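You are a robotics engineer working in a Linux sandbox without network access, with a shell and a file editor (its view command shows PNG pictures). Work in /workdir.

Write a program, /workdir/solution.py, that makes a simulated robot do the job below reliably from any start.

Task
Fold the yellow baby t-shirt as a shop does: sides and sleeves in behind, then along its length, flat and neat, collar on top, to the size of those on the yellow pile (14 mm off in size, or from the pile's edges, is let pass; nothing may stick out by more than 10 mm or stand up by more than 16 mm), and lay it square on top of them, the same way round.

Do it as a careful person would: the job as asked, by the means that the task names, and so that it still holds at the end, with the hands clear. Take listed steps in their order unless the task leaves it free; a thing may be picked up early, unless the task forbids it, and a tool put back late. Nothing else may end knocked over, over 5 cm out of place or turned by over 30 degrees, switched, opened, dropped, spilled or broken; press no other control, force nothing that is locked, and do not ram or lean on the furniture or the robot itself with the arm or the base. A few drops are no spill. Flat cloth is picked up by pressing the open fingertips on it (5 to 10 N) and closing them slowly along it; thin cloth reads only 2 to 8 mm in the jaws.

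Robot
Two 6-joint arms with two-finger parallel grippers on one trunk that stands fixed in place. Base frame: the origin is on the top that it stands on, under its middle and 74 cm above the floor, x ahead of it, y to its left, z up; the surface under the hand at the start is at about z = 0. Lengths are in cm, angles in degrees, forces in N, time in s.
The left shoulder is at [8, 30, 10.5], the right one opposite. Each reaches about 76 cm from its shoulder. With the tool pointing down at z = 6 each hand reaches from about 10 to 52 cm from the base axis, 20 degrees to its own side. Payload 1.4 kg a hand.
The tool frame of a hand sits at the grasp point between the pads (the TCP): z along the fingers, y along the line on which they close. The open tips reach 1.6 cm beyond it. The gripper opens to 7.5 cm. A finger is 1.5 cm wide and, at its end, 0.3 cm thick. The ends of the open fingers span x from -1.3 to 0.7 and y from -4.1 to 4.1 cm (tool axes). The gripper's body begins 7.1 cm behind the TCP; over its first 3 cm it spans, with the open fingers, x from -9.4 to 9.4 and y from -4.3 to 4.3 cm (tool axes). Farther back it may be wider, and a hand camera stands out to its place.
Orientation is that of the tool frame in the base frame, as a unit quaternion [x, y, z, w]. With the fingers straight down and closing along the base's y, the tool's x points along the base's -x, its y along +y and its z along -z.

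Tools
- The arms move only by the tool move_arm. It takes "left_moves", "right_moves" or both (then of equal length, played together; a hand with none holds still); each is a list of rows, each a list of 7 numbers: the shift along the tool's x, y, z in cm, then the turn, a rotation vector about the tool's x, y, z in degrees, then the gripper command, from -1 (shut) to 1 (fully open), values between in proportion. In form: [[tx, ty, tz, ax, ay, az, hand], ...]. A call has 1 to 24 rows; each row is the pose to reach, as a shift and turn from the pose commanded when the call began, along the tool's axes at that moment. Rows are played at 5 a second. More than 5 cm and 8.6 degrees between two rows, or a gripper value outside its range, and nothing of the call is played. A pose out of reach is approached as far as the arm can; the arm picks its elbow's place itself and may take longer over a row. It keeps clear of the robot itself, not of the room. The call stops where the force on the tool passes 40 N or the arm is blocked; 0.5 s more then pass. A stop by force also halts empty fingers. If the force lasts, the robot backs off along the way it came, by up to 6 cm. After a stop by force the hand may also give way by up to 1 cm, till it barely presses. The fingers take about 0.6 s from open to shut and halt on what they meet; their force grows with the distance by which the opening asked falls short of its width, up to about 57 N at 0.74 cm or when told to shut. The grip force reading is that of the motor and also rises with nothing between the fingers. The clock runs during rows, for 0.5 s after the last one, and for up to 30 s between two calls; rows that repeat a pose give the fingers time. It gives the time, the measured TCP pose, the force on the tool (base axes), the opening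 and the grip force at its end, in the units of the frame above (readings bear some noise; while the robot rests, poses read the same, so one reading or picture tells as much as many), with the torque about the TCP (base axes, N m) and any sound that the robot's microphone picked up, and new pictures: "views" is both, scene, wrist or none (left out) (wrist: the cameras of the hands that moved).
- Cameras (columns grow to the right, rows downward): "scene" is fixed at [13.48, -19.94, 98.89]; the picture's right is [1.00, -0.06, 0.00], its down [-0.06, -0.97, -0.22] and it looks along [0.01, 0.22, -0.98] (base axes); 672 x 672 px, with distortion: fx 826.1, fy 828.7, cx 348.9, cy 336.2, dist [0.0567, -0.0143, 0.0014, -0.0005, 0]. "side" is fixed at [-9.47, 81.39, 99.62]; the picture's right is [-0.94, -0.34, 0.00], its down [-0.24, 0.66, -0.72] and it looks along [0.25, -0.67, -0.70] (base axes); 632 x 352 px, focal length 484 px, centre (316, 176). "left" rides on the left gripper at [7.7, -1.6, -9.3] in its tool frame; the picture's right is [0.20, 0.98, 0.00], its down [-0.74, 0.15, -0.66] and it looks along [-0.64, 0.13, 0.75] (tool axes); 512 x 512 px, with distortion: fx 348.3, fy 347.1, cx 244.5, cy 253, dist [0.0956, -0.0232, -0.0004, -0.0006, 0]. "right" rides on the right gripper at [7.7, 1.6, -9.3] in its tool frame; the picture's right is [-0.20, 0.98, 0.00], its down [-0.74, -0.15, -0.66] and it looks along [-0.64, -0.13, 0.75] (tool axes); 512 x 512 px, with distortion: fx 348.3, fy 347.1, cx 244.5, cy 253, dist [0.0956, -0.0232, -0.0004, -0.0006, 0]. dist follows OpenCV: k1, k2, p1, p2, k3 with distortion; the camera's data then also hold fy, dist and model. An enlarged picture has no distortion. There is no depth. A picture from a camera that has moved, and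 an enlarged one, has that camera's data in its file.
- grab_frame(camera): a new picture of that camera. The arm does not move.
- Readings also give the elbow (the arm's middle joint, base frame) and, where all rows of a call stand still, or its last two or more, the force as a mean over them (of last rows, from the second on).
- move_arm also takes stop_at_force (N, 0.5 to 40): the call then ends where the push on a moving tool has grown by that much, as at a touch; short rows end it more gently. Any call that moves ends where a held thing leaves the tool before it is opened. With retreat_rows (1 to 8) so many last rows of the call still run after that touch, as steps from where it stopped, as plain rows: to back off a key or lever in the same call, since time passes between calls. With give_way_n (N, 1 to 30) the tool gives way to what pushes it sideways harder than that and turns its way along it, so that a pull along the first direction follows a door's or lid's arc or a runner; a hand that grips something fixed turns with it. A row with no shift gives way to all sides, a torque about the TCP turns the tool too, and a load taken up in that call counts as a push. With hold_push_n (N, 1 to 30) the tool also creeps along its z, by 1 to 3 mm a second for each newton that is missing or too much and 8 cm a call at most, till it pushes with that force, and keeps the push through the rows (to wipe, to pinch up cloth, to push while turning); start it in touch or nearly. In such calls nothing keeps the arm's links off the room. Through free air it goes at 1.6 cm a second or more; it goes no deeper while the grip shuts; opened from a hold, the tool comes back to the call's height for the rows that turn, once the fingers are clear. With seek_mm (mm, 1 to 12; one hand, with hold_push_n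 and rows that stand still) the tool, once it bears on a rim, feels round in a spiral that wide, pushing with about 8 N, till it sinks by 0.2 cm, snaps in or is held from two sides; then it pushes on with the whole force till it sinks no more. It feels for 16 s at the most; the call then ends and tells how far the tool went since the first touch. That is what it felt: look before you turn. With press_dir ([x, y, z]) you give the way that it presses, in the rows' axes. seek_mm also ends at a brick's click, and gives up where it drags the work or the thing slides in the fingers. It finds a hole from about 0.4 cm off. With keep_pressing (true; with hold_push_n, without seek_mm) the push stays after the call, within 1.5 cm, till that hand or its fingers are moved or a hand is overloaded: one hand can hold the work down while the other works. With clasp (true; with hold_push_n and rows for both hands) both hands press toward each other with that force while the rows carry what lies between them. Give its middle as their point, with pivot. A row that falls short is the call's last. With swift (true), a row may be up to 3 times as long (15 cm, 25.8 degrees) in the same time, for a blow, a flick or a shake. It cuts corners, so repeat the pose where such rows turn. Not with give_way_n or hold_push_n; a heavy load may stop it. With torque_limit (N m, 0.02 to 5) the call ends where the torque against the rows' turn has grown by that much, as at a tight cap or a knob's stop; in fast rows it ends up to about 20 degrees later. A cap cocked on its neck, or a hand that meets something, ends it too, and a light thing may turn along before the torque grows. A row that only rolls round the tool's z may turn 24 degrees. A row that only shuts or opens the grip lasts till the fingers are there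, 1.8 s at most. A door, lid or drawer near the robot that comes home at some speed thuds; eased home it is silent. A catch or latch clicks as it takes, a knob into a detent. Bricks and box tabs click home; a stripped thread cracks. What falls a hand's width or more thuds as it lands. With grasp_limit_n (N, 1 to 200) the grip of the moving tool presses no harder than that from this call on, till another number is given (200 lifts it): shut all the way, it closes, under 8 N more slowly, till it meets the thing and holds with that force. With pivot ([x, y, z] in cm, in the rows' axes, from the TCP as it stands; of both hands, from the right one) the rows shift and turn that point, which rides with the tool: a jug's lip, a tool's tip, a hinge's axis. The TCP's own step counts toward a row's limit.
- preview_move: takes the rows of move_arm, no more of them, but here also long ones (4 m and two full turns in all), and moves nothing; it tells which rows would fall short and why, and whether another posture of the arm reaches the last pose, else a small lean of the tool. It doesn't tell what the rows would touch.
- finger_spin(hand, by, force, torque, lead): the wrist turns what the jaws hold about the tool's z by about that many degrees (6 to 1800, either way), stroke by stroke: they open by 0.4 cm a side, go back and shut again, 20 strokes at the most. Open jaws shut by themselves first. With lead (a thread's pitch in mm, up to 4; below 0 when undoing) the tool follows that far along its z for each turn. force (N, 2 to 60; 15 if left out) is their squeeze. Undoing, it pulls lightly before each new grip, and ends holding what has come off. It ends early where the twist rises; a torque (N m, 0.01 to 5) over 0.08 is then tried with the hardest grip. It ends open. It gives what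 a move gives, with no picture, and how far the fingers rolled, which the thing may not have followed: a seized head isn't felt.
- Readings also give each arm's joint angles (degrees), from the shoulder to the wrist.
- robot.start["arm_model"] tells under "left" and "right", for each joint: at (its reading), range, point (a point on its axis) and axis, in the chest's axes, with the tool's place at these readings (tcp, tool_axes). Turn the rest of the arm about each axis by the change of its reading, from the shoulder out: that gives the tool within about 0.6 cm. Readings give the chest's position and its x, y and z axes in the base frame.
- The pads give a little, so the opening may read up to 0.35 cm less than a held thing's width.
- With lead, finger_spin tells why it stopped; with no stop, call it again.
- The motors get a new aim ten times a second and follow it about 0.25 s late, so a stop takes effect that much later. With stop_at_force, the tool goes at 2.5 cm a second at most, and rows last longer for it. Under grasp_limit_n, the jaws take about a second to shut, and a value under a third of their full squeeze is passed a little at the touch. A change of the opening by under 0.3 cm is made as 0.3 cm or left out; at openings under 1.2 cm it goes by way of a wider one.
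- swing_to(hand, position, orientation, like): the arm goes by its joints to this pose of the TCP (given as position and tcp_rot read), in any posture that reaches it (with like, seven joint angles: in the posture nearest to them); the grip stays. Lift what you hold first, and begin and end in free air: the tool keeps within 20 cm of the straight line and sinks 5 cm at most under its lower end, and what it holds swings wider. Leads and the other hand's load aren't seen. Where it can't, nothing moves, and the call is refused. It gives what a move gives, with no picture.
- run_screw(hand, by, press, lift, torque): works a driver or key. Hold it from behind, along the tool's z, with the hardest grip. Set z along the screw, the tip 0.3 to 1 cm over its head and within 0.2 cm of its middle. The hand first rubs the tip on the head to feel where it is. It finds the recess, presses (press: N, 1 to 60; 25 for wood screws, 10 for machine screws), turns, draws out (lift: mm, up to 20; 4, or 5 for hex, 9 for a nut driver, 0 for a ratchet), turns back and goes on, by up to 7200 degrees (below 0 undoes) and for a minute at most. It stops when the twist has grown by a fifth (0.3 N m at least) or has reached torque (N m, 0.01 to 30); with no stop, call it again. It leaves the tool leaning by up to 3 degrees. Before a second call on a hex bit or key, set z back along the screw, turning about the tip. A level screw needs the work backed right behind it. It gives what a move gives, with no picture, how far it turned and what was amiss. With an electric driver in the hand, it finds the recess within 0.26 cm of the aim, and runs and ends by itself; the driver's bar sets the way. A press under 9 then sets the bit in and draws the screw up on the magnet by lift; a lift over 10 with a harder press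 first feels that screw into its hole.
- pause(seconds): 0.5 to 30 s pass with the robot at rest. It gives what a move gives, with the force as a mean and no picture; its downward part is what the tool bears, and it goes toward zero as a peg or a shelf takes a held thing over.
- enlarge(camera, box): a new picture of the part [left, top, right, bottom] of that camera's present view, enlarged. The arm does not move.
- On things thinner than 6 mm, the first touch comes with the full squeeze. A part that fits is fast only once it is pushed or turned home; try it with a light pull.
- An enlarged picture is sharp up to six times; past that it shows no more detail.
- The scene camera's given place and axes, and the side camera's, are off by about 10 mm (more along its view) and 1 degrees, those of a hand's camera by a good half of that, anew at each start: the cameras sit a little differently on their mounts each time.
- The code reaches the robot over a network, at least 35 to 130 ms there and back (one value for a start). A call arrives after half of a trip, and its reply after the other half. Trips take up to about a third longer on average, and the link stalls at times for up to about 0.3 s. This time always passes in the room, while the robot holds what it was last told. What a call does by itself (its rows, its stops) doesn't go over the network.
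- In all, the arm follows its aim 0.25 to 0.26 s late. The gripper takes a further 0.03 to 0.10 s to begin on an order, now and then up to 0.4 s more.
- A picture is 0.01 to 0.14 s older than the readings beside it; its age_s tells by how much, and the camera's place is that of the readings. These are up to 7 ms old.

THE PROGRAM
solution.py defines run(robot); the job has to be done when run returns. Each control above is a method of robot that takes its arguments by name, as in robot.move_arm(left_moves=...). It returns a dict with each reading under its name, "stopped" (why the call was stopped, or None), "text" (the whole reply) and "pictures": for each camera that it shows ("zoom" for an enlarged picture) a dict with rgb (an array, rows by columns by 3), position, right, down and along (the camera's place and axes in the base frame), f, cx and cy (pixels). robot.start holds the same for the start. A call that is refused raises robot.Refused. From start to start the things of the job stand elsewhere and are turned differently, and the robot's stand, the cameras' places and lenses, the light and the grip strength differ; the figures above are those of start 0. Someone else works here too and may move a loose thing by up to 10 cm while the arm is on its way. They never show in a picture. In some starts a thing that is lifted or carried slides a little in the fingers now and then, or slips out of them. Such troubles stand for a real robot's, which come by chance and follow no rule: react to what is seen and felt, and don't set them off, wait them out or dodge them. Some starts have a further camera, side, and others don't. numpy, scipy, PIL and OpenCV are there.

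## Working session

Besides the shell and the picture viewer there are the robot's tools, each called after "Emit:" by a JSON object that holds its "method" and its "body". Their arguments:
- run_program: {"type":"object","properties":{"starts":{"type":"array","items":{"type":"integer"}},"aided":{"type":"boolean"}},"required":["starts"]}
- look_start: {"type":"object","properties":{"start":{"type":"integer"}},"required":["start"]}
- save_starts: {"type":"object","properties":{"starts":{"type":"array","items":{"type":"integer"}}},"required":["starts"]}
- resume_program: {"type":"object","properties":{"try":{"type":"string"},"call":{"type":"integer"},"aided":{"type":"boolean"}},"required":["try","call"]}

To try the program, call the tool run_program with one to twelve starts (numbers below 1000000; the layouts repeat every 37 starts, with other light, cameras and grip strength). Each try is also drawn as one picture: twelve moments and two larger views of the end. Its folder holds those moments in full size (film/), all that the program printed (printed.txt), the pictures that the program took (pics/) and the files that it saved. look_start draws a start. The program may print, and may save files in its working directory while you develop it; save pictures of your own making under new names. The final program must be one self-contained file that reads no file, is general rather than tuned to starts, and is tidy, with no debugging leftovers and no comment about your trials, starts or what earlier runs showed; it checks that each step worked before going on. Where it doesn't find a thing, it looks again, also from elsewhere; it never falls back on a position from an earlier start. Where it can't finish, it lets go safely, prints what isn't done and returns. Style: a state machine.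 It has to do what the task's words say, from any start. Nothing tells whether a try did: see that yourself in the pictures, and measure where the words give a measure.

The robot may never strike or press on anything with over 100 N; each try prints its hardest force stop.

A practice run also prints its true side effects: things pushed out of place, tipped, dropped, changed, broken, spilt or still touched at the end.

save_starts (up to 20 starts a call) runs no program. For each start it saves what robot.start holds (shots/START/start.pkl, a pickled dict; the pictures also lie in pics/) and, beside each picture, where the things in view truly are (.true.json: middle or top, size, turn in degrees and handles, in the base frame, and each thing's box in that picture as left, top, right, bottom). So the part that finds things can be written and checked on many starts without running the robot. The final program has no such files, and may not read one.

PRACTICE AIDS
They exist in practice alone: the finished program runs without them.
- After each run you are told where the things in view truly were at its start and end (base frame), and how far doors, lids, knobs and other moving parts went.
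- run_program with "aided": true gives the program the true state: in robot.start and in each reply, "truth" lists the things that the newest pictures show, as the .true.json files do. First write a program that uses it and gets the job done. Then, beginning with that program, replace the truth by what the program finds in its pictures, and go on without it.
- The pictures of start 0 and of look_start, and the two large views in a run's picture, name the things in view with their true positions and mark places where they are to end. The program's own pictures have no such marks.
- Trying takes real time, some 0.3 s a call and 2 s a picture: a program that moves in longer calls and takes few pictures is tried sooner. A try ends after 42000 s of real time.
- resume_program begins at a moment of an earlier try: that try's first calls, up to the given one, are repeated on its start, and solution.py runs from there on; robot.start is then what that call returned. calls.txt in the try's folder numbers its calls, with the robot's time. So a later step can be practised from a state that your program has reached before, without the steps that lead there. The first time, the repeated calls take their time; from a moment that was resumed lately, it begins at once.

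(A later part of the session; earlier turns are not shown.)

```bash
cd /workdir && cat src/motion.py
```

```text
import copy
import re
from collections import Counter

import cv2
import numpy as np
from scipy import ndimage, optimize
from scipy.spatial.transform import Rotation

HANDS = ("left", "right")
SIDE = {"left": 1, "right": -1}
OTHER = {"left": "right", "right": "left"}
PILE_HALF, PILE_HEIGHT = np.array([8.15, 8.9]), 6


class Trouble(Exception):
    """A step did not go as it should."""


# ---------------------------------------------------------------- geometry

def heading(degrees):
    angle = np.radians(degrees)
    return np.stack([np.cos(angle), np.sin(angle)], -1)


def bearing(vector):
    vector = np.asarray(vector)
    return np.degrees(np.arctan2(vector[..., 1], vector[..., 0]))


def wrap(degrees, period=360):
    return (degrees + period / 2) % period - period / 2


def unit(vector):
    return np.asarray(vector) / max(np.linalg.norm(vector), 1e-9)


def at(point, height):
    return np.array([point[0], point[1], height], float)


def distance(a, b):
    return float(np.linalg.norm(np.subtract(a, b)))


class Frame:
    """Coordinates on the table: across to the left, and along toward the collar."""

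    def __init__(self, origin, angle):
        self.origin, self.angle = np.array(origin, float), float(angle)
        self.up, self.left = heading(angle), heading(angle + 90)

    def point(self, across, along):
        return self.origin + np.multiply.outer(across, self.left) + np.multiply.outer(along, self.up)

    def local(self, points):
        return (np.asarray(points) - self.origin) @ np.array([self.left, self.up]).T

    def shifted(self, across, along, turn=0):
        return Frame(self.point(across, along), self.angle + turn)

    def side(self, hand):
        """The sign of across on this hand's side."""
        return SIDE[hand] * np.sign(self.left[1])


# ---------------------------------------------------------------- arms

DOWN = Rotation.from_quat([0, 1, 0, 0])
TIP = np.array([0, 0, 1.6])
# Balls (x, y, z, radius) round the left hand, from its fingertips, in tool axes.
HAND_BALLS = np.array([[-.5, 3, -4.6, 2.5], [-.5, -3, -4.6, 2.5], [-7, 3.5, -9, 2.5], [-7, -3.5, -9, 2.5],
                       [-2.5, 0, -10, 4], [8.7, -1.8, -12.4, 1.6], [-4.6, 0, -17, 4.2]])
RADII = np.r_[HAND_BALLS[:, 3], 4, 5.2, 3.8, 3.8, 7, 4.5, 4.5, 5]
# Capsules (end, end, radius) round the left half of the robot's fixed parts.
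BODY = (((.8, 0, 0), (-.3, 0, 5.7), 5.4), ((-.3, 0, 5.7), (-9, 0, 39), 3.2),
        ((6, 30, 0), (6, 30, 11.8), 6.5), ((5.5, 23.6, 3.5), (5.5, 36.4, 3.5), 5.4))
FARTHEST_X = 55.5


def tool_rotation(turns):
    """Tool orientations from rows of (yaw, lean of the fingers along x, along y)."""
    yaw, along_x, along_y = np.radians(np.atleast_2d(turns)).T
    zero = 0 * yaw
    return (Rotation.from_rotvec(np.c_[along_y, -along_x, zero])
            * Rotation.from_rotvec(np.c_[zero, zero, yaw]) * DOWN)


def tool_turns(rotation):
    """The inverse of tool_rotation."""
    fingers = rotation.apply([0, 0, 1])
    lean = np.degrees(np.arccos(np.clip(-fingers[2], -1, 1))) * unit(fingers[:2])
    upright = (tool_rotation([0, *lean])[0] * DOWN.inv()).inv() * rotation
    return np.r_[bearing(-upright.apply([1, 0, 0])), lean]


def turn_between(nodes, others):
    """The angle that the tool would turn through from each node to the other, at its fastest rate."""
    shares = np.linspace(0, 1, 5)[:, None, None]
    rotations = [tool_rotation(turns[:, 3:]) for turns in nodes + shares * (others - nodes)]
    return 4 * np.degrees(np.max([(a.inv() * b).magnitude() for a, b in zip(rotations, rotations[1:])], 0))


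def body_gap(balls):
    centres = balls[..., :9, :].copy()
    centres[..., 1] = np.abs(centres[..., 1])
    gap = np.inf
    for start, end, radius in BODY:
        axis = np.subtract(end, start)
        share = np.clip((centres - start) @ axis / (axis @ axis), 0, 1)
        apart = np.linalg.norm(centres - start - share[..., None] * axis, axis=-1)
        gap = np.minimum(gap, (apart - radius - RADII[:9]).min((-1, -2)))
    return gap


def rear_gap(balls):
    """Clearance of forearm, elbow and upper arm from the unseen space behind the arms' outer sides."""
    x, y, z = np.moveaxis(balls[..., 9:, :], -1, 0)
    beyond = np.stack([.92 * (x - 3) + .4 * z, 44 - np.abs(y), z - 28])
    return (np.linalg.norm(np.maximum(beyond, 0), axis=0) + np.minimum(beyond.max(0), 0) - RADII[9:]).min(-1)


def arm_gap(balls, others):
    squares = (balls ** 2).sum(-1)[..., None] + (others ** 2).sum(-1)[:, None] - 2 * balls @ others.transpose(0, 2, 1)
    return (np.sqrt(np.maximum(squares, 0)) - RADII[:, None] - RADII).min((-1, -2, -3))


class Arm:
    """Closed-form kinematics of one arm, whose joints may stand at offsets from their readings."""

    def __init__(self, model, chest):
        joints = [0, 1, 3, 4, 5, 6]
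        self.point, self.axis = (np.array(model["point"]) + chest)[joints], np.array(model["axis"])[joints]
        self.range, self.at = np.array(model["range"])[joints], np.array(model["at"])[joints]
        axes, point, axis = np.array(model["tool_axes"]).T, self.point, self.axis
        self.tip, self.rotation = np.array(model["tcp"]) + chest + axes @ TIP, Rotation.from_matrix(axes)
        wrist = point[5] + axis[5] * ((point[4] - point[5]) @ axis[5])
        self.base, self.wrist = point[0][:2], axes.T @ (wrist - self.tip) * [1, 0, 1]
        chain = np.array([[distance(p[:2], self.base), p[2]] for p in (*point[1:4], wrist)])
        self.shoulder, self.links = chain[0], np.linalg.norm(np.diff(chain, axis=0), axis=1)
        self.sign = np.round([axis[0][2], 1, 1, 1, axis[4][0], axis[5][2]])
        self.zero, self.offsets, self.shift = np.zeros(6), np.zeros(6), np.zeros(3)
        self.zero = self.at - self.solve(self.tip, axes[None])[0][0]

    def with_errors(self, errors):
        """This arm with six joint offsets, and with its fingertips off by the other three errors at the first pose."""
        arm = copy.copy(self)
        arm.offsets = errors[:6]
        arm.shift = self.tip + errors[6:] - arm.forward(self.at[None])[0][0]
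        return arm

    def forward(self, angles):
        """The fingertips and the tool's orientation at rows of joint readings."""
        tip, rotation = self.tip, self.rotation
        for point, axis, change in zip(self.point[::-1], self.axis[::-1], (angles + self.offsets - self.at).T[::-1]):
            turn = Rotation.from_rotvec(np.outer(change, axis), degrees=True)
            tip, rotation = point + turn.apply(tip - point), turn * rotation
        return tip + self.shift, rotation

    def radial(self, point):
        return bearing(np.asarray(point)[..., :2] - self.base)

    def solve(self, tip, axes):
        """Joint readings, their least margin to a limit, and the balls round the arm."""
        upper, fore, last = self.links
        wrist = tip - self.shift + axes @ self.wrist
        reach = np.linalg.norm(wrist[:, :2] - self.base, axis=1)
        out = (wrist[:, :2] - self.base) / reach[:, None]
        fingers = axes[:, :, 2]
        sideways = fingers[:, 1] * out[:, 0] - fingers[:, 0] * out[:, 1]
        pitch = np.arctan2(fingers[:, 2], (fingers[:, :2] * out).sum(1))
        pitch -= 2 * np.pi * (pitch > np.pi / 2)
        knuckle = np.c_[reach - last * np.cos(pitch), wrist[:, 2] - last * np.sin(pitch)]
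        span = knuckle - self.shoulder
        cosine = ((span ** 2).sum(1) - upper ** 2 - fore ** 2) / (2 * upper * fore)
        bend = np.arccos(np.clip(cosine, -1, 1))
        rise = np.arctan2(span[:, 1], span[:, 0]) + np.arctan2(fore * np.sin(bend), upper + fore * np.cos(bend))
        normal = np.c_[-np.sin(pitch)[:, None] * out, np.cos(pitch)]
        roll = np.arctan2(-(axes[:, :, 1] * normal).sum(1), -(axes[:, :, 0] * normal).sum(1))
        angles = np.degrees(np.c_[np.arctan2(out[:, 1], out[:, 0]), -rise, bend, rise - bend - pitch,
                                  np.arcsin(np.clip(sideways, -1, 1)), roll]) * self.sign + self.zero - self.offsets
        margin = np.minimum(angles - self.range[:, 0], self.range[:, 1] - angles).min(1)
        margin = np.minimum.reduce([margin, 300 * (.995 - np.abs(cosine)), 4 * (reach - 5)])
        elbow = self.shoulder + upper * np.c_[np.cos(rise), np.sin(rise)]
        shoulder, elbow, knuckle = (np.c_[self.base + p[:, :1] * out, p[:, 1]]
                                    for p in (0 * elbow + self.shoulder, elbow, knuckle))
        hand = tip[..., None, :] + (axes @ (HAND_BALLS[:, :3] * [1, np.sign(self.base[1]), 1]).T).transpose(0, 2, 1)
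        links = [wrist + 6 * normal, knuckle, .7 * knuckle + .3 * elbow, .4 * knuckle + .6 * elbow, elbow,
                 .7 * elbow + .3 * shoulder, .45 * elbow + .55 * shoulder, .2 * elbow + .8 * shoulder]
        return angles, margin, np.concatenate([hand, np.stack(links, 1)], 1)


# ---------------------------------------------------------------- planning and moving

# Weights on straying from the wished yaw, lean along the jaws' line and lean across it, and on swapping the fingers.
FREE, LOOSE, HOLD, STEADY = (0, .1, .1, 0), (.1, .1, .1, 0), (1, .4, .4, 0), (1, 1, 1, 0)
EXACT, AIMED, TOUCH = (3, 6, 6, 0), (20, 40, 40, 500), (4, 80, 4, 0)
LEVEL, SQUARE = (150, 200, 400, 0), (150, 200, 3, 0)
YAW_STEPS, LEAN_STEPS = np.arange(-180, 180, 15.), np.arange(-40, 41, 8.)
STRAYS = np.stack(np.meshgrid(YAW_STEPS, LEAN_STEPS, LEAN_STEPS, indexing="ij"), -1)


class Stop:
    """A place on a hand's path: fingertips, the line the jaws close on, and the fingers' lean."""

    def __init__(self, tip, jaws=None, firm=FREE, lean=(0, 0), speed=22):
        self.tip, self.lean = np.array(tip, float), np.array(lean, float)
        self.jaws, self.firm, self.speed = jaws, firm, speed

    def shifted(self, by):
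        return Stop(self.tip + by, self.jaws, self.firm, self.lean, self.speed)


class Plan:
    """Nodes (tip, yaw, lean) for each hand; marks are the nodes of the stops."""

    def __init__(self, nodes, speeds, marks, cost, clash):
        self.nodes, self.speeds, self.marks, self.cost, self.clash = nodes, speeds, marks, cost, clash
        self.done = 0

    @property
    def feasible(self):
        return self.clash < .8


class Motion:
    """Plans hand orientations that keep the arms clear, and plays the paths."""

    def __init__(self, robot):
        self.robot, self.reading = robot, robot.start
        chest = np.array(robot.start["chest position"])
        self.model = {h: Arm(robot.start["arm_model"][h], chest) for h in HANDS}
        self.arm = dict(self.model)
        self.aim = {h: self.measured(h) for h in HANDS}
        self.grip = {h: self.opening(h) for h in HANDS}
        self.pile, self.pile_top, self.farthest, self.astray = None, PILE_HEIGHT, FARTHEST_X, set()

    def opening(self, hand):
        return self.reading[hand + "_opening"]

    def read_pose(self, hand):
        rotation = Rotation.from_quat([self.reading[hand + "_tcp_rot"]])
        return np.array(self.reading[hand + "_position"]) + rotation.apply(TIP), rotation

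    def joints(self, hand):
        tip, rotation = self.read_pose(hand)
        return self.model[hand].solve(tip, rotation.as_matrix())[0]

    def true_node(self, hand, joints):
        tip, rotation = self.arm[hand].forward(joints)
        return np.r_[tip[0], tool_turns(rotation[0])]

    def measured(self, hand):
        return self.true_node(hand, self.joints(hand))

    def tip(self, hand):
        return self.measured(hand)[:3]

    def commands(self, hand, nodes):
        """The TCP places and orientations to ask for, so that the hand truly gets to these nodes."""
        joints = self.arm[hand].solve(nodes[:, :3], tool_rotation(nodes[:, 3:]).as_matrix())[0]
        tips, rotations = self.model[hand].forward(joints)
        return tips - rotations.apply(TIP), rotations

    def correct(self, hand, errors):
        """From now on, allow for these errors of an arm."""
        aim = self.aim[hand]
        joints = self.arm[hand].solve(aim[:3], tool_rotation(aim[3:]).as_matrix())[0]
        self.arm[hand] = self.model[hand].with_errors(errors)
        self.aim[hand] = self.true_node(hand, joints)

    def postures(self, hand, tip, axes):
        """The joints' margin, and the balls round the arm both as it truly stands and as the robot reads it."""
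        joints, margin, balls = self.arm[hand].solve(tip, axes)
        tip, rotation = self.model[hand].forward(joints)
        return margin, np.stack([balls, self.model[hand].solve(tip, rotation.as_matrix())[2]], 1)

    def balls(self, hand, node):
        return self.postures(hand, node[:3], tool_rotation(node[3:]).as_matrix())[1][0]

    def plan(self, paths):
        """paths gives equally many stops for each hand that moves."""
        steps, marks = [], []
        for i in range(len(next(iter(paths.values())))):
            count = 1
            for hand, path in paths.items():
                way = distance(path[i].tip, path[i - 1].tip if i else self.aim[hand][:3])
                free = FREE in (path[i].firm, path[max(i - 1, 0)].firm)
                turn = 0 if free else abs(wrap(path[i].jaws - path[max(i - 1, 0)].jaws))
                count = max(count, int(np.ceil(max(way / 5, turn / 40))), 4 * (free and (i == 0 or way > 8)),
                            6 * (path[i].firm == AIMED))
            steps.append(count)
            marks.append(sum(steps))
        wishes = {h: self.wishes(h, path, marks) for h, path in paths.items()}
        options = {h: [self.options(h, *node) for node in zip(*wishes[h])] for h in paths}
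        balls = {h: [self.balls(h, self.aim[h])] * marks[-1] if h not in paths else None for h in HANDS}
        best = None
        for first in paths:
            nodes, costs, trial = {}, {}, dict(balls)
            for hand in (first, OTHER[first], first) if len(paths) == 2 else (first,):
                nodes[hand], trial[hand], costs[hand] = self.search(
                    hand, wishes[hand][0], options[hand], trial[OTHER[hand]])
            cost, clash = sum(c[0] for c in costs.values()), max(c[1] for c in costs.values())
            if best is None or cost < best.cost:
                speeds = np.repeat([stop.speed for stop in paths[first]], steps)
                best = Plan(nodes, speeds, marks, cost, clash)
            if clash <= 0:
                break
        return best

    def wishes(self, hand, path, marks):
        """The wished node, and its weights, at each step of the path; free moves bow round the arm's foot."""
        arm, start, steps = self.arm[hand], self.aim[hand], np.arange(1, marks[-1] + 1)
        stops = np.array([np.r_[start[:3], start[4:]]] + [
            np.r_[s.tip, s.lean + (s.firm[1] <= 1) * np.clip(2 * (s.tip[2] - 13), 0, 50) * heading(arm.radial(s.tip))]
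            for s in path])
        nodes = np.array([np.interp(steps, [0] + marks, column) for column in stops.T]).T
        places, yaws, before, radials = [0], [start[3]], None, arm.radial(stops)
        for stop, mark in zip(path, marks):
            if stop.jaws is not None or mark == marks[-1]:
                yaw = arm.radial(stop.tip) if stop.jaws is None else stop.jaws + 90
                if stop.firm == AIMED:
                    change = np.diff(wrap([start[3], yaw] - radials[[0, -1]]) + radials[[0, -1]])[0]
                elif before is not None and FREE not in (before.firm, stop.firm):
                    change = wrap(stop.jaws - before.jaws)
                else:
                    change = wrap(yaw - yaws[-1], 180)
                places.append(mark)
                yaws.append(yaws[-1] + change)
                before = stop
        firm = np.array([FREE] + [stop.firm for stop in path])
        ahead = np.searchsorted(marks, steps) + 1
        weights = np.where(np.isin(steps, marks)[:, None], firm[ahead], np.minimum(firm[ahead], firm[ahead - 1]))
        reach = np.interp(steps, [0] + marks, np.linalg.norm(stops[:, :2] - arm.base, axis=1))
        turn = np.interp(steps, [0] + marks, radials)
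        free = weights[:, 0] == 0
        nodes[free, :2] = (arm.base + reach[:, None] * heading(turn))[free]
        return np.insert(nodes, 3, np.interp(steps, places, yaws), axis=1), weights

    def options(self, hand, node, weights):
        """Cost, clearance and balls of every orientation near the wished one, and how fast the yaw may stray."""
        strays = STRAYS.reshape(-1, 3)
        usable = np.flatnonzero(np.abs(wrap(strays[:, 0], 180)) <= (45 if weights[0] else 90))
        margin, balls = self.postures(hand, node[:3], tool_rotation(node[3:] + strays[usable]).as_matrix())
        keep = margin >= min(-3, np.sort(margin)[-30])
        usable, strays, margin, balls = usable[keep], strays[usable[keep]], margin[keep], balls[keep]
        under = balls[:, 0, 2:12, 2] - RADII[2:12]
        if self.pile is not None:
            beyond = np.abs(self.pile.local(balls[:, 0, 2:12, :2])) - PILE_HALF
            beside = np.linalg.norm(np.maximum(beyond, 0), axis=-1) - RADII[2:12] - 2
            under = np.minimum(under, np.maximum(beside, under - self.pile_top - 1.5))
        gap = np.minimum.reduce([body_gap(balls), rear_gap(balls[:, 0]), under.min(1) + .5, (margin - 5) / 2,
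                                 self.farthest - (balls[:, 0, :, 0] + RADII).max(1) + 1.5])
        along = (strays[:, 1:] * heading(node[3] + strays[:, 0] + 90)).sum(1)
        across = (strays[:, 1:] ** 2).sum(1) - along ** 2
        cost = (weights[0] * (wrap(strays[:, 0], 180) / 20) ** 2 + (weights[1] * along ** 2 + weights[2] * across) / 400
                + weights[3] * (np.abs(strays[:, 0]) > 90) + .1 * (wrap(node[3] + strays[:, 0] - self.arm[hand].radial(node)) / 90) ** 2)
        return usable, cost, gap, balls, 60 if weights[0] < 1 else 15

    def search(self, hand, wishes, options, others):
        """The cheapest smooth chain of orientations, by dynamic programming."""
        yaw_change = np.abs(wrap(YAW_STEPS[:, None] - YAW_STEPS))
        lean_cost = ((LEAN_STEPS[:, None] - LEAN_STEPS) / 16) ** 2
        changes = [((yaw_change / 45) ** 2 + 1e4 * (yaw_change > option[4]), lean_cost, lean_cost) for option in options]
        total = np.full(STRAYS.shape[:3], 1e6)
        total[tuple(np.array(total.shape) // 2)] = 0
        tables, gaps = [], []
        for k, (usable, cost, gap, balls, _) in enumerate(options):
            if others is not None:
                gap = np.minimum(gap, arm_gap(balls, others[k]) - .5)
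            for axis, change in enumerate(changes[k]):
                total = np.moveaxis((np.moveaxis(total, axis, -1)[..., None] + change).min(-2), -1, axis)
            own = np.full(total.size, 1e5)
            own[usable] = cost + 4 * np.maximum(0, 1.5 - gap) ** 2
            total = total + own.reshape(total.shape)
            tables.append(total)
            gaps.append(gap)
        nodes, balls, clash, onward = [], [], -np.inf, 0
        for k in reversed(range(len(options))):
            best = np.argmin(tables[k] + onward)
            i, j, m = np.unravel_index(best, total.shape)
            onward = changes[k][0][i][:, None, None] + lean_cost[j][:, None] + lean_cost[m]
            option = min(np.searchsorted(options[k][0], best), len(gaps[k]) - 1)
            nodes.insert(0, wishes[k] + np.r_[0, 0, 0, STRAYS[i, j, m]])
            balls.insert(0, options[k][3][option])
            clash = max(clash, -gaps[k][option] if options[k][0][option] == best else 99)
        nodes = np.array([self.aim[hand]] + nodes)
        nodes[:, 3] = np.degrees(np.unwrap(np.radians(nodes[:, 3])))
        between = np.linspace(nodes[:-1], nodes[1:], 5, axis=1).reshape(-1, 6)
        joints = self.arm[hand].solve(between[:, :3], tool_rotation(between[:, 3:]).as_matrix())[0]
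        unwinds = np.abs(np.diff(joints, axis=0)).max() > 140
        return nodes, balls, (total.min() + 1e3 * unwinds, 99 if unwinds else clash)

    def play(self, plan, upto=-1, **options):
        """Go on along a plan up to one of its stops."""
        if not plan.feasible:
            raise Trouble("no clear path for the arms")
        first, last = plan.done, plan.marks[upto]
        nodes = {h: np.vstack([self.aim[h], n[first + 1:last + 1]]) for h, n in plan.nodes.items()}
        for n in nodes.values():
            n[0, 3] = n[1, 3] + wrap(n[0, 3] - n[1, 3])
        rows = np.full(last - first, 1e-3)
        for n in nodes.values():
            shifts = np.linalg.norm(np.diff(n[:, :3], axis=0), axis=1)
            rows = np.maximum.reduce([rows, shifts * 5 / plan.speeds[first:last], turn_between(n[:-1], n[1:]) / 7.5])
        clock = np.r_[0, np.cumsum(rows)]
        ends = clock[[0] + [m - first for m in plan.marks if first < m <= last]]
        times = np.concatenate([np.linspace(a, b, int(np.ceil(b - a)) + 1)[1:] for a, b in zip(ends, ends[1:])])
        plan.done = last
        self.send({h: np.array([np.interp(times, clock, c) for c in n.T]).T for h, n in nodes.items()}, **options)

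    def go(self, paths, **options):
        self.play(self.plan(paths), **options)

    def shift(self, shifts, rows=1, **options):
        """A short straight move with the orientation kept."""
        self.send({h: self.aim[h] + np.linspace(0, np.r_[by, 0, 0, 0], rows + 1)[1:] for h, by in shifts.items()},
                  **options)

    def send(self, nodes, opening=None, over=1, views="none", **options):
        """Play nodes as rows; the jaws go to the opening over the first rows."""
        detours = 0
        while count := len(next(iter(nodes.values()))):
            moves, grips = {}, {}
            for hand, n in nodes.items():
                places, rotations = self.commands(hand, np.vstack([self.aim[hand], n[:24]]))
                back = rotations[0].inv()
                grips[hand] = np.interp(np.arange(1, len(places)), [0, over],
                                        [self.grip[hand], self.grip[hand] if opening is None else opening])
                moves[hand + "_moves"] = np.c_[back.apply(places[1:] - places[0]),
                                               (back * rotations[1:]).as_rotvec(degrees=True),
                                               np.clip(grips[hand] / 3.75 - 1, -1, 1)].tolist()
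            try:
                self.reading = self.robot.move_arm(**moves, **options, views=views if count <= 24 else "none")
            except self.robot.Refused as refusal:
                raise Trouble(f"move refused: {refusal}")
            short = re.search(r"out of reach[^\n]*?row (\d+)[^\n]*?short by ([\d.]+)", self.reading["text"])
            row = int(short.group(1)) if short else min(count, 24)
            for hand, n in nodes.items():
                self.aim[hand], self.grip[hand] = n[row - 1].copy(), grips[hand][row - 1]
                if self.reading["stopped"] or f"{hand} hand out of reach" in self.reading["text"]:
                    kept = 3 * (not self.reading["stopped"] and float(short.group(2)) < .8)
                    self.aim[hand][kept:] = self.measured(hand)[kept:]
                    self.astray.add(hand)
            if self.reading["stopped"]:
                raise Trouble(self.reading["stopped"])
            if not short:
                nodes = {h: n[24:] for h, n in nodes.items()}
                continue
            detours += 1
            if row >= count and all(distance(self.aim[h][:3], n[-1, :3]) < 1.5 for h, n in nodes.items()):
                return
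            if detours > 3:
                raise Trouble("a pose is out of reach")
            nodes = self.rejoined({h: n[min(row + 1, count - 1):] for h, n in nodes.items()})

    def settle(self):
        """After a move was cut short, command the intended pose anew, since rows count from the last command."""
        while self.astray:
            hand = self.astray.pop()
            places, rotations = self.commands(hand, self.aim[hand][None])
            try:
                self.reading = self.robot.swing_to(
                    hand=hand, position=places[0].tolist(), orientation=rotations[0].as_quat().tolist(),
                    like=list(self.reading[hand + "_joint angles"]))
            except self.robot.Refused:
                self.aim[hand] = self.measured(hand)

    def rejoined(self, nodes):
        """Nodes with rows put before them that lead there from the present pose."""
        steps = {}
        for hand, n in nodes.items():
            self.aim[hand][3] = n[0, 3] + wrap(self.aim[hand][3] - n[0, 3])
            steps[hand] = n[0] - self.aim[hand]
        rows = 1 + int(max(max(np.linalg.norm(s[:3]) / 3, np.linalg.norm(s[3:]) / 5) for s in steps.values()))
        return {h: np.vstack([np.linspace(self.aim[h], n[0], rows + 1)[1:], n[1:]]) for h, n in nodes.items()}
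```

```bash
cd /workdir && cat dev/grid.py | head -30; for s in 2 16 32 4; do ls runs/118_start$s/p*.jpg | wc -l; done; ls runs/118_start2/film; cat runs/118_start2/calls.txt | sed -n 150,158p | cut -c1-200
```

```text
import sys,glob,os,cv2,numpy as np
# grid.py RUN start:first-last ... : chosen looks
T=[]; s=int(os.environ.get('S',250))
for a in sys.argv[2:]:
    k,r=a.split(':'); 
    for part in r.split(','):
        lo,hi=(part.split('-')+[part])[:2] if '-' in part else (part,part)
        for i in range(int(lo),int(hi)+1):
            f=f'/workdir/runs/{sys.argv[1]}_start{k}/p{i:02d}.jpg'
            im=cv2.resize(cv2.imread(f),(s,s),interpolation=cv2.INTER_AREA) if os.path.exists(f) else np.zeros((s,s,3),np.uint8)
            cv2.putText(im,f'{k}p{i}',(3,16),0,.55,(0,0,255),2); T.append(im)
c=min(len(T),int(os.environ.get('C',6))); T+=[0*T[0]]*(-len(T)%c)
cv2.imwrite('/workdir/tmp/a.jpg',np.vstack([np.hstack(T[i:i+c]) for i in range(0,len(T),c)]),[1,92])
122
79
39
105
00_0s.png
01_43s.png
02_77s.png
03_138s.png
04_222s.png
05_282s.png
06_339s.png
07_427s.png
08_496s.png
09_566s.png
10_637s.png
11_704s.png
150 372.9 s move_arm
151 373.0 s grab_frame
152 373.3 s grab_frame
153 380.6 s move_arm
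154 385.6 s move_arm
155 390.0 s move_arm
156 390.0 s grab_frame
157 394.2 s move_arm
158 396.0 s move_arm
```

```bash
cd /workdir && python3 - <<'E'
import cv2,numpy as np,glob
ims=[]
for s,names in ((2,(157,158,162)),):
    pass
import os
for s in (2,16,4,32):
    print(s,[os.path.basename(p) for p in sorted(glob.glob(f'runs/118_start{s}/pics/*.png'))][-70:][:0], len(glob.glob(f'runs/118_start{s}/pics/*.png')))
    print(' '.join(os.path.basename(p)[:-4] for p in sorted(glob.glob(f'runs/118_start{s}/pics/*.png')) if 135<int(os.path.basename(p)[:3])<200))
E
```

```text
2 [] 181
136_scene 143_scene 147_scene 157_scene 158_scene 162_scene 166_scene 170_scene 171_scene 175_scene 176_right 177_right 178_right 179_right 180_right 181_right 183_left 184_right 186_left 187_right 188_right 189_right 192_scene 193_right 194_right 195_right 196_right 197_right 198_right 199_left
16 [] 140
139_scene 140_right 141_scene 148_scene 155_scene 158_scene 168_scene 169_scene 173_scene 177_scene 181_scene 182_scene 186_scene 187_right 188_right 189_right 190_left 191_right 192_left 193_right 197_scene 198_right 199_right
4 [] 197
138_scene 145_scene 149_scene 159_scene 160_scene 164_scene 168_scene 172_scene 173_scene 177_scene 178_right 179_right 180_right 182_scene 183_right 187_scene 188_right 189_right 190_right 191_left 192_right 193_left 194_right 198_scene 199_right
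32 [] 144
142_scene 143_scene 148_scene 153_scene 158_scene 159_scene 163_scene 164_scene 168_scene 169_scene 170_scene 171_right 176_scene 186_scene 187_scene
```

```bash
cd /workdir && python3 - <<'E'
import cv2,numpy as np
L=[(2,'171'),(2,'175'),(16,'182'),(16,'186'),(4,'173'),(4,'177'),(32,'159'),(32,'164')]
T=[]
for s,n in L:
    im=cv2.imread(f'runs/118_start{s}/pics/{n}_scene.png'); im=cv2.resize(im,(450,450),interpolation=cv2.INTER_AREA); cv2.putText(im,f'{s} {n}',(3,16),0,.55,(0,0,255),2); T.append(im)
cv2.imwrite('tmp/a.jpg',np.vstack([np.hstack(T[i:i+4]) for i in (0,4)]),[1,90])
E
```

```text
(no output)
```

View /workdir/tmp/a.jpg

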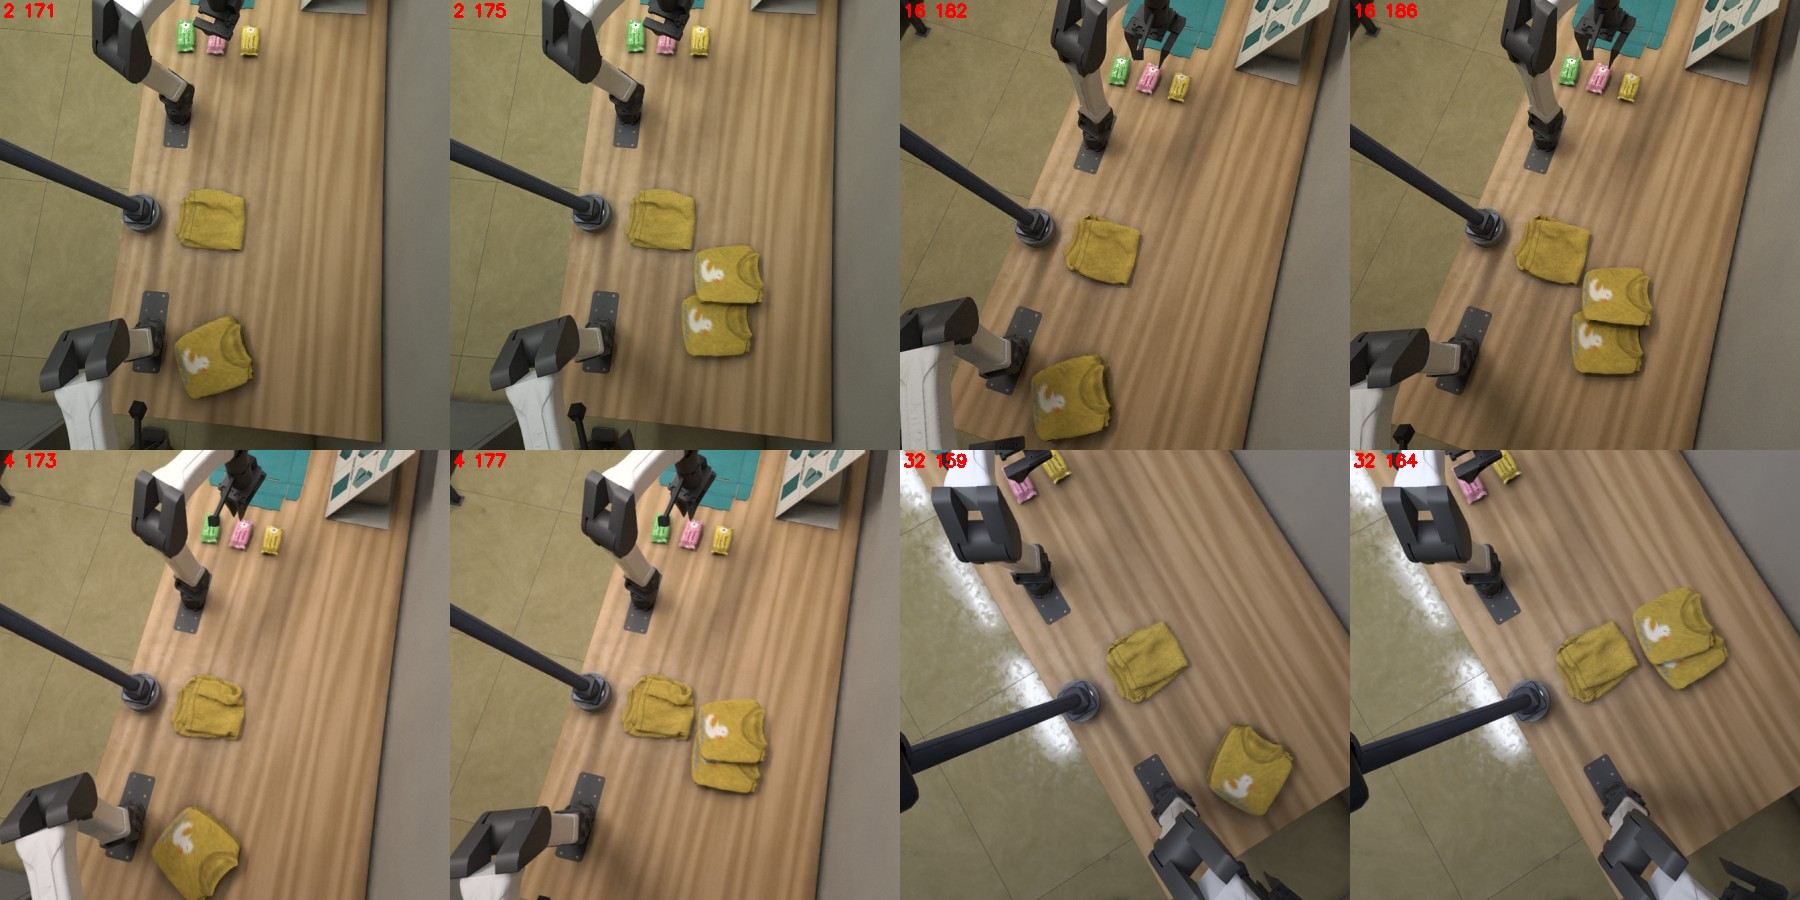

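```bash
cd /workdir; grep -l hold_push -r dev tmp/*.py tmp/src_* 2>/dev/null | head
```

```text
(no output)
```

```bash
cd /workdir && cat src/vision.py | sed -n 1,465p | grep -n -E "^(def|class)|^    def|\"\"\"" | cut -c1-190; sed -n 268,340p src/job.py
```

```text
12:def colour_labels(rgb):
13:    """Sort pixels by their hue, with the wood of the table as the colour reference."""
30:class View:
31:    """A picture with its camera."""
33:    def __init__(self, picture):
41:    def moved(self, change, pivot=None):
42:        """The view with its camera shifted (cm) and turned (degrees) about a point."""
48:    def blank(self, frame, half, height):
49:        """Leave out what a box standing on the table covers in the picture."""
59:    def blank_balls(self, centres, radii):
66:    def sees(self, points):
70:    def pixels(self, points):
77:    def rays(self, pixels):
81:    def ground(self, rays, height):
82:        """Where rays meet a level plane."""
87:def footprint():
88:    """Points and outward normals on the outlines of the robot's pole foot and arm plates."""
99:class Calibration:
100:    """The scene camera's true place, told by where the robot's own feet show in its picture."""
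102:    def __init__(self, picture):
119:    def gaps(self, view, points):
120:        """Pixels from the edge of something grey, below zero on it."""
124:    def view(self, picture):
128:def sighted_tip(view, empty, tip, fingers):
129:    """The point of the shut fingers in a scene picture: the foremost pixels that are darker than without the hand."""
143:def arm_errors(model, view, joints, pixels):
144:    """The errors of an arm that best explain where its fingertips were sighted, and how many sightings agree."""
145:    def misses(errors):
153:def fingertip_pixel(view, expected):
154:    """The point of the dark finger that reaches up into a wrist picture near the expected pixel."""
165:def mount_error(view, position, rotation, opening):
166:    """How far a wrist camera sits from its given place, in its own axes, told by the fingertips."""
182:def cells(points):
186:def look_up(grid, points, order=0):
190:def disc(radius):
194:def grown(mask, radius):
198:def shrunk(mask, radius):
202:class Map:
203:    """Labels and colours on a level plane; each view fills in what is still hidden."""
205:    def __init__(self, views, height=CLOTH_HEIGHT):
211:    def add(self, view):
221:    def far_edge(self):
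222:        """How far ahead the table is seen to end; endless where the picture ends first."""
228:    def shapes(self):
229:        """The pieces of yellow cloth, largest first; a print on them counts as cloth."""
243:class Shape:
244:    """One piece of cloth on a map."""
246:    def __init__(self, mask, table):
261:    def gaps(self, points):
262:        """Distance outside the outline; below zero inside."""
265:    def farthest(self, direction):
268:    def edge(self, start, direction):
269:        """Where a line from inside leaves the cloth."""
274:    def reach(self, frame, sign, low, high):
275:        """How far out the cloth goes to one side of a frame, between two places along it."""
279:    def box(self, angle, spread):
280:        """The middle and the half sizes of the tightest box round the cloth, turned up to spread from an angle."""
287:    def top(self):
288:        """The top of a stack, without the sides that the camera sees below it."""
294:    def print_frame(self):
295:        """Where the print shows, and which way is up by it: the duck sits above blue waves."""
310:    def straight_run(self, start, step, longest=10):
311:        """How far the outline goes on straight from one of its points."""
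318:    def cuffs(self):
319:        """Corners with a stitch line along a short end and a long straight side: (score, corner, end, side)."""
341:    def both_cuffs(self, frame, slack=1.5):
342:        """The likeliest cuff on each side of a frame, within about slack of the widest place; its left one first."""
351:    def hung_square(self):
352:        """Whether a straight hem lies well beyond the line between the two ends, as after hanging from the cuffs."""
358:    def fresh_pairs(self):
359:        """Pairs of one of the two ends along y and another corner, the left one first; chance varies their order."""
373:class Pattern:
374:    """A symmetric outline, from named edges of its left half that run from the hem to the collar."""
376:    def __init__(self, *edges):
386:    def misses(self, shape, frame):
387:        """How far each point of the pattern lies outside the cloth."""
390:    def fit(self, shape, angles=np.arange(0, 360, 10), trusted=None, side=0, stretch=0):
391:        """The frame in which the pattern, or its trusted edges, best matches the cloth; it may stretch by a share."""
419:    def share(self, shape, frame, names=None, side=0, within=1.3):
420:        """The share of the visible points of some edges that lie on the outline."""
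426:def register(view, tip, shape, reach, search):
427:    """Lay a wrist view over a shape: the corrected view, its shift at the fingertips, and how well it fits."""
436:    def rays_of(mask, every=1):
458:    def misses(change):
        return self.turn_over if shape.area > 420 and share > .9 and corners.max() < 2.1 else self.spread

    def hang(self, hand, half, jaws):
        """Stops that hold a cuff up until the shirt hangs still, and then lay it down toward the robot."""
        y, stop = self.place.origin[1] + half * SIDE[hand], min(self.edge, 45) - 23
        path = [Stop((stop + 14, y, 31), jaws, LOOSE), Stop((stop + 28, y, 30), jaws, LOOSE, speed=14),
                Stop((stop + 28, y, 29.9), jaws, LOOSE, speed=.2),
                Stop((stop + 13.8, y, 13), jaws, HOLD, speed=14), Stop((stop + 2.5, y, 3), jaws, HOLD, speed=14),
                Stop((stop, y, 1.3), jaws, HOLD, (0, -15 * SIDE[hand]), speed=12)]
        return path + leaving(path[-1], np.array([0, SIDE[hand]]))

    def hanging(self, corners):
        """The paths, grips and final jaws' lines for hanging the shirt from two corners, the left hand's first."""
        paths, grips, jaws = {}, {}, {}
        for hand, (_, corner, end, side) in zip(HANDS, corners):
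            grip = grips[hand] = Grip(corner + 1.3 * end, side, 2.2)
            jaws[hand] = grip.jaws + wrap(-90 * SIDE[hand] - grip.jaws)
            aloft = self.hang(hand, 18.2, jaws[hand])
            paths[hand] = grip.approach() + [
                Stop(at(grip.held, 5), grip.jaws, HOLD),
                Stop(at((grip.held + aloft[0].tip[:2]) / 2, 15), (grip.jaws + jaws[hand]) / 2, LOOSE)] + aloft
        return paths, grips, jaws

    def spread(self):
        """Lift the shirt by its cuffs and lay it out face up, hem away from the robot; turn it first if need be.

        Where the corners taken last were not the cuffs, another one is tried, and gently.
        """
        shape, doubtful = self.shape, self.doubtful
        front = shape.print_frame() or Frame(shape.centre, 180)
        pairs = shape.fresh_pairs() if doubtful else [shape.both_cuffs(front, 1.5 if self.hangs or shape.area > 700 else 4)[::-1]]
        askew = [wrap(90 - bearing(left[1] - right[1])) for left, right in pairs]
        hangs, self.hangs, self.doubtful = 0 if doubtful else self.hangs, 0, False
        for pair, turn in zip(pairs, askew):
            paths, grips, jaws = self.hanging(pair)
            plan = self.plan(paths) if abs(turn) < (70 if doubtful else 35) else None
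            if plan and plan.clash < -.3 and plan.cost < 100:
                break
        else:
            middle = np.array([27, self.place.origin[1]])
            if shape.area > 560:
                self.turn_spread(shape, middle, np.clip(askew[0], -95, 95))
            else:
                self.drag([shape.centre, middle], 0, 1.15 * np.clip(askew[0], -113, 113))
            return self.look_over
        self.hangs, self.layings, self.strokes = hangs + 1, 0, 0
        plan = self.take(paths, grips, shape)
        try:
            self.play(plan, 4, **({"stop_at_force": 22} if doubtful else {}))
        except Trouble:
            if len(self.holding()) < 2:
                raise
            half = np.clip(distance(self.tip("left"), self.tip("right")) / 2 - 1, 9, 18.2)
            self.log("NOTE taut", round(half, 1))
            plan = self.plan({h: self.hang(h, half, jaws[h]) for h in HANDS})
        self.let_go(plan, 2.5)
        return self.look_over

    def turn_over(self):
        """Lift the shirt by its hem and lay it face down, drawing it toward the robot."""
        shape, body, grips, paths = self.shape, self.frame, {}, {}
        self.hangs, self.layings, self.strokes, self.doubtful = 0, self.layings + 1, 0, False
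        hem = np.array([shape.edge(body.point(across, 6), -body.up) for across in np.arange(-13, 13.1, .2)])
        straight = hem[np.abs(body.local(hem)[:, 1]) < .8]
        for hand in HANDS:
            end = straight[np.argmax(SIDE[hand] * straight[:, 1])] - 1.3 * body.side(hand) * body.left
            grips[hand] = Grip(shape.edge(end + 3 * body.up, -body.up), body.up)
        half = distance(grips["left"].point, grips["right"].point) / 2 + 1.3
        for hand, grip in grips.items():
            across, jaws = SIDE[hand] * half, grip.jaws + wrap(-body.angle, 180)
            x, y = self.place.point(across, 0)
            paths[hand] = grip.approach() + [Stop(at(grip.held + body.up, 7), grip.jaws, HOLD, speed=16)] + [
                Stop((start + ahead, y, height), jaws, firm, speed=speed)
```

```bash
cd /workdir && grep -E "^SHIRT|^STATE" runs/118_start35/log.txt | awk '/STATE/{s=$2} /SHIRT/{printf "%s:%s ", $2, $3}' | cut -c1-400; S=300 C=6 python3 dev/grid.py 118 35:4-15
```

```text
6:305 7:311 8:586 9:613 11:833 13:888 15:854 17:586 19:813 21:819 23:840 24:606 26:781 28:829 30:834 31:603 33:816 35:835 37:840 39:590 41:550 42:493 43:568 45:770 47:815 49:836 50:607 52:780 54:785 58:331 60:698 61:615 63:824 
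```

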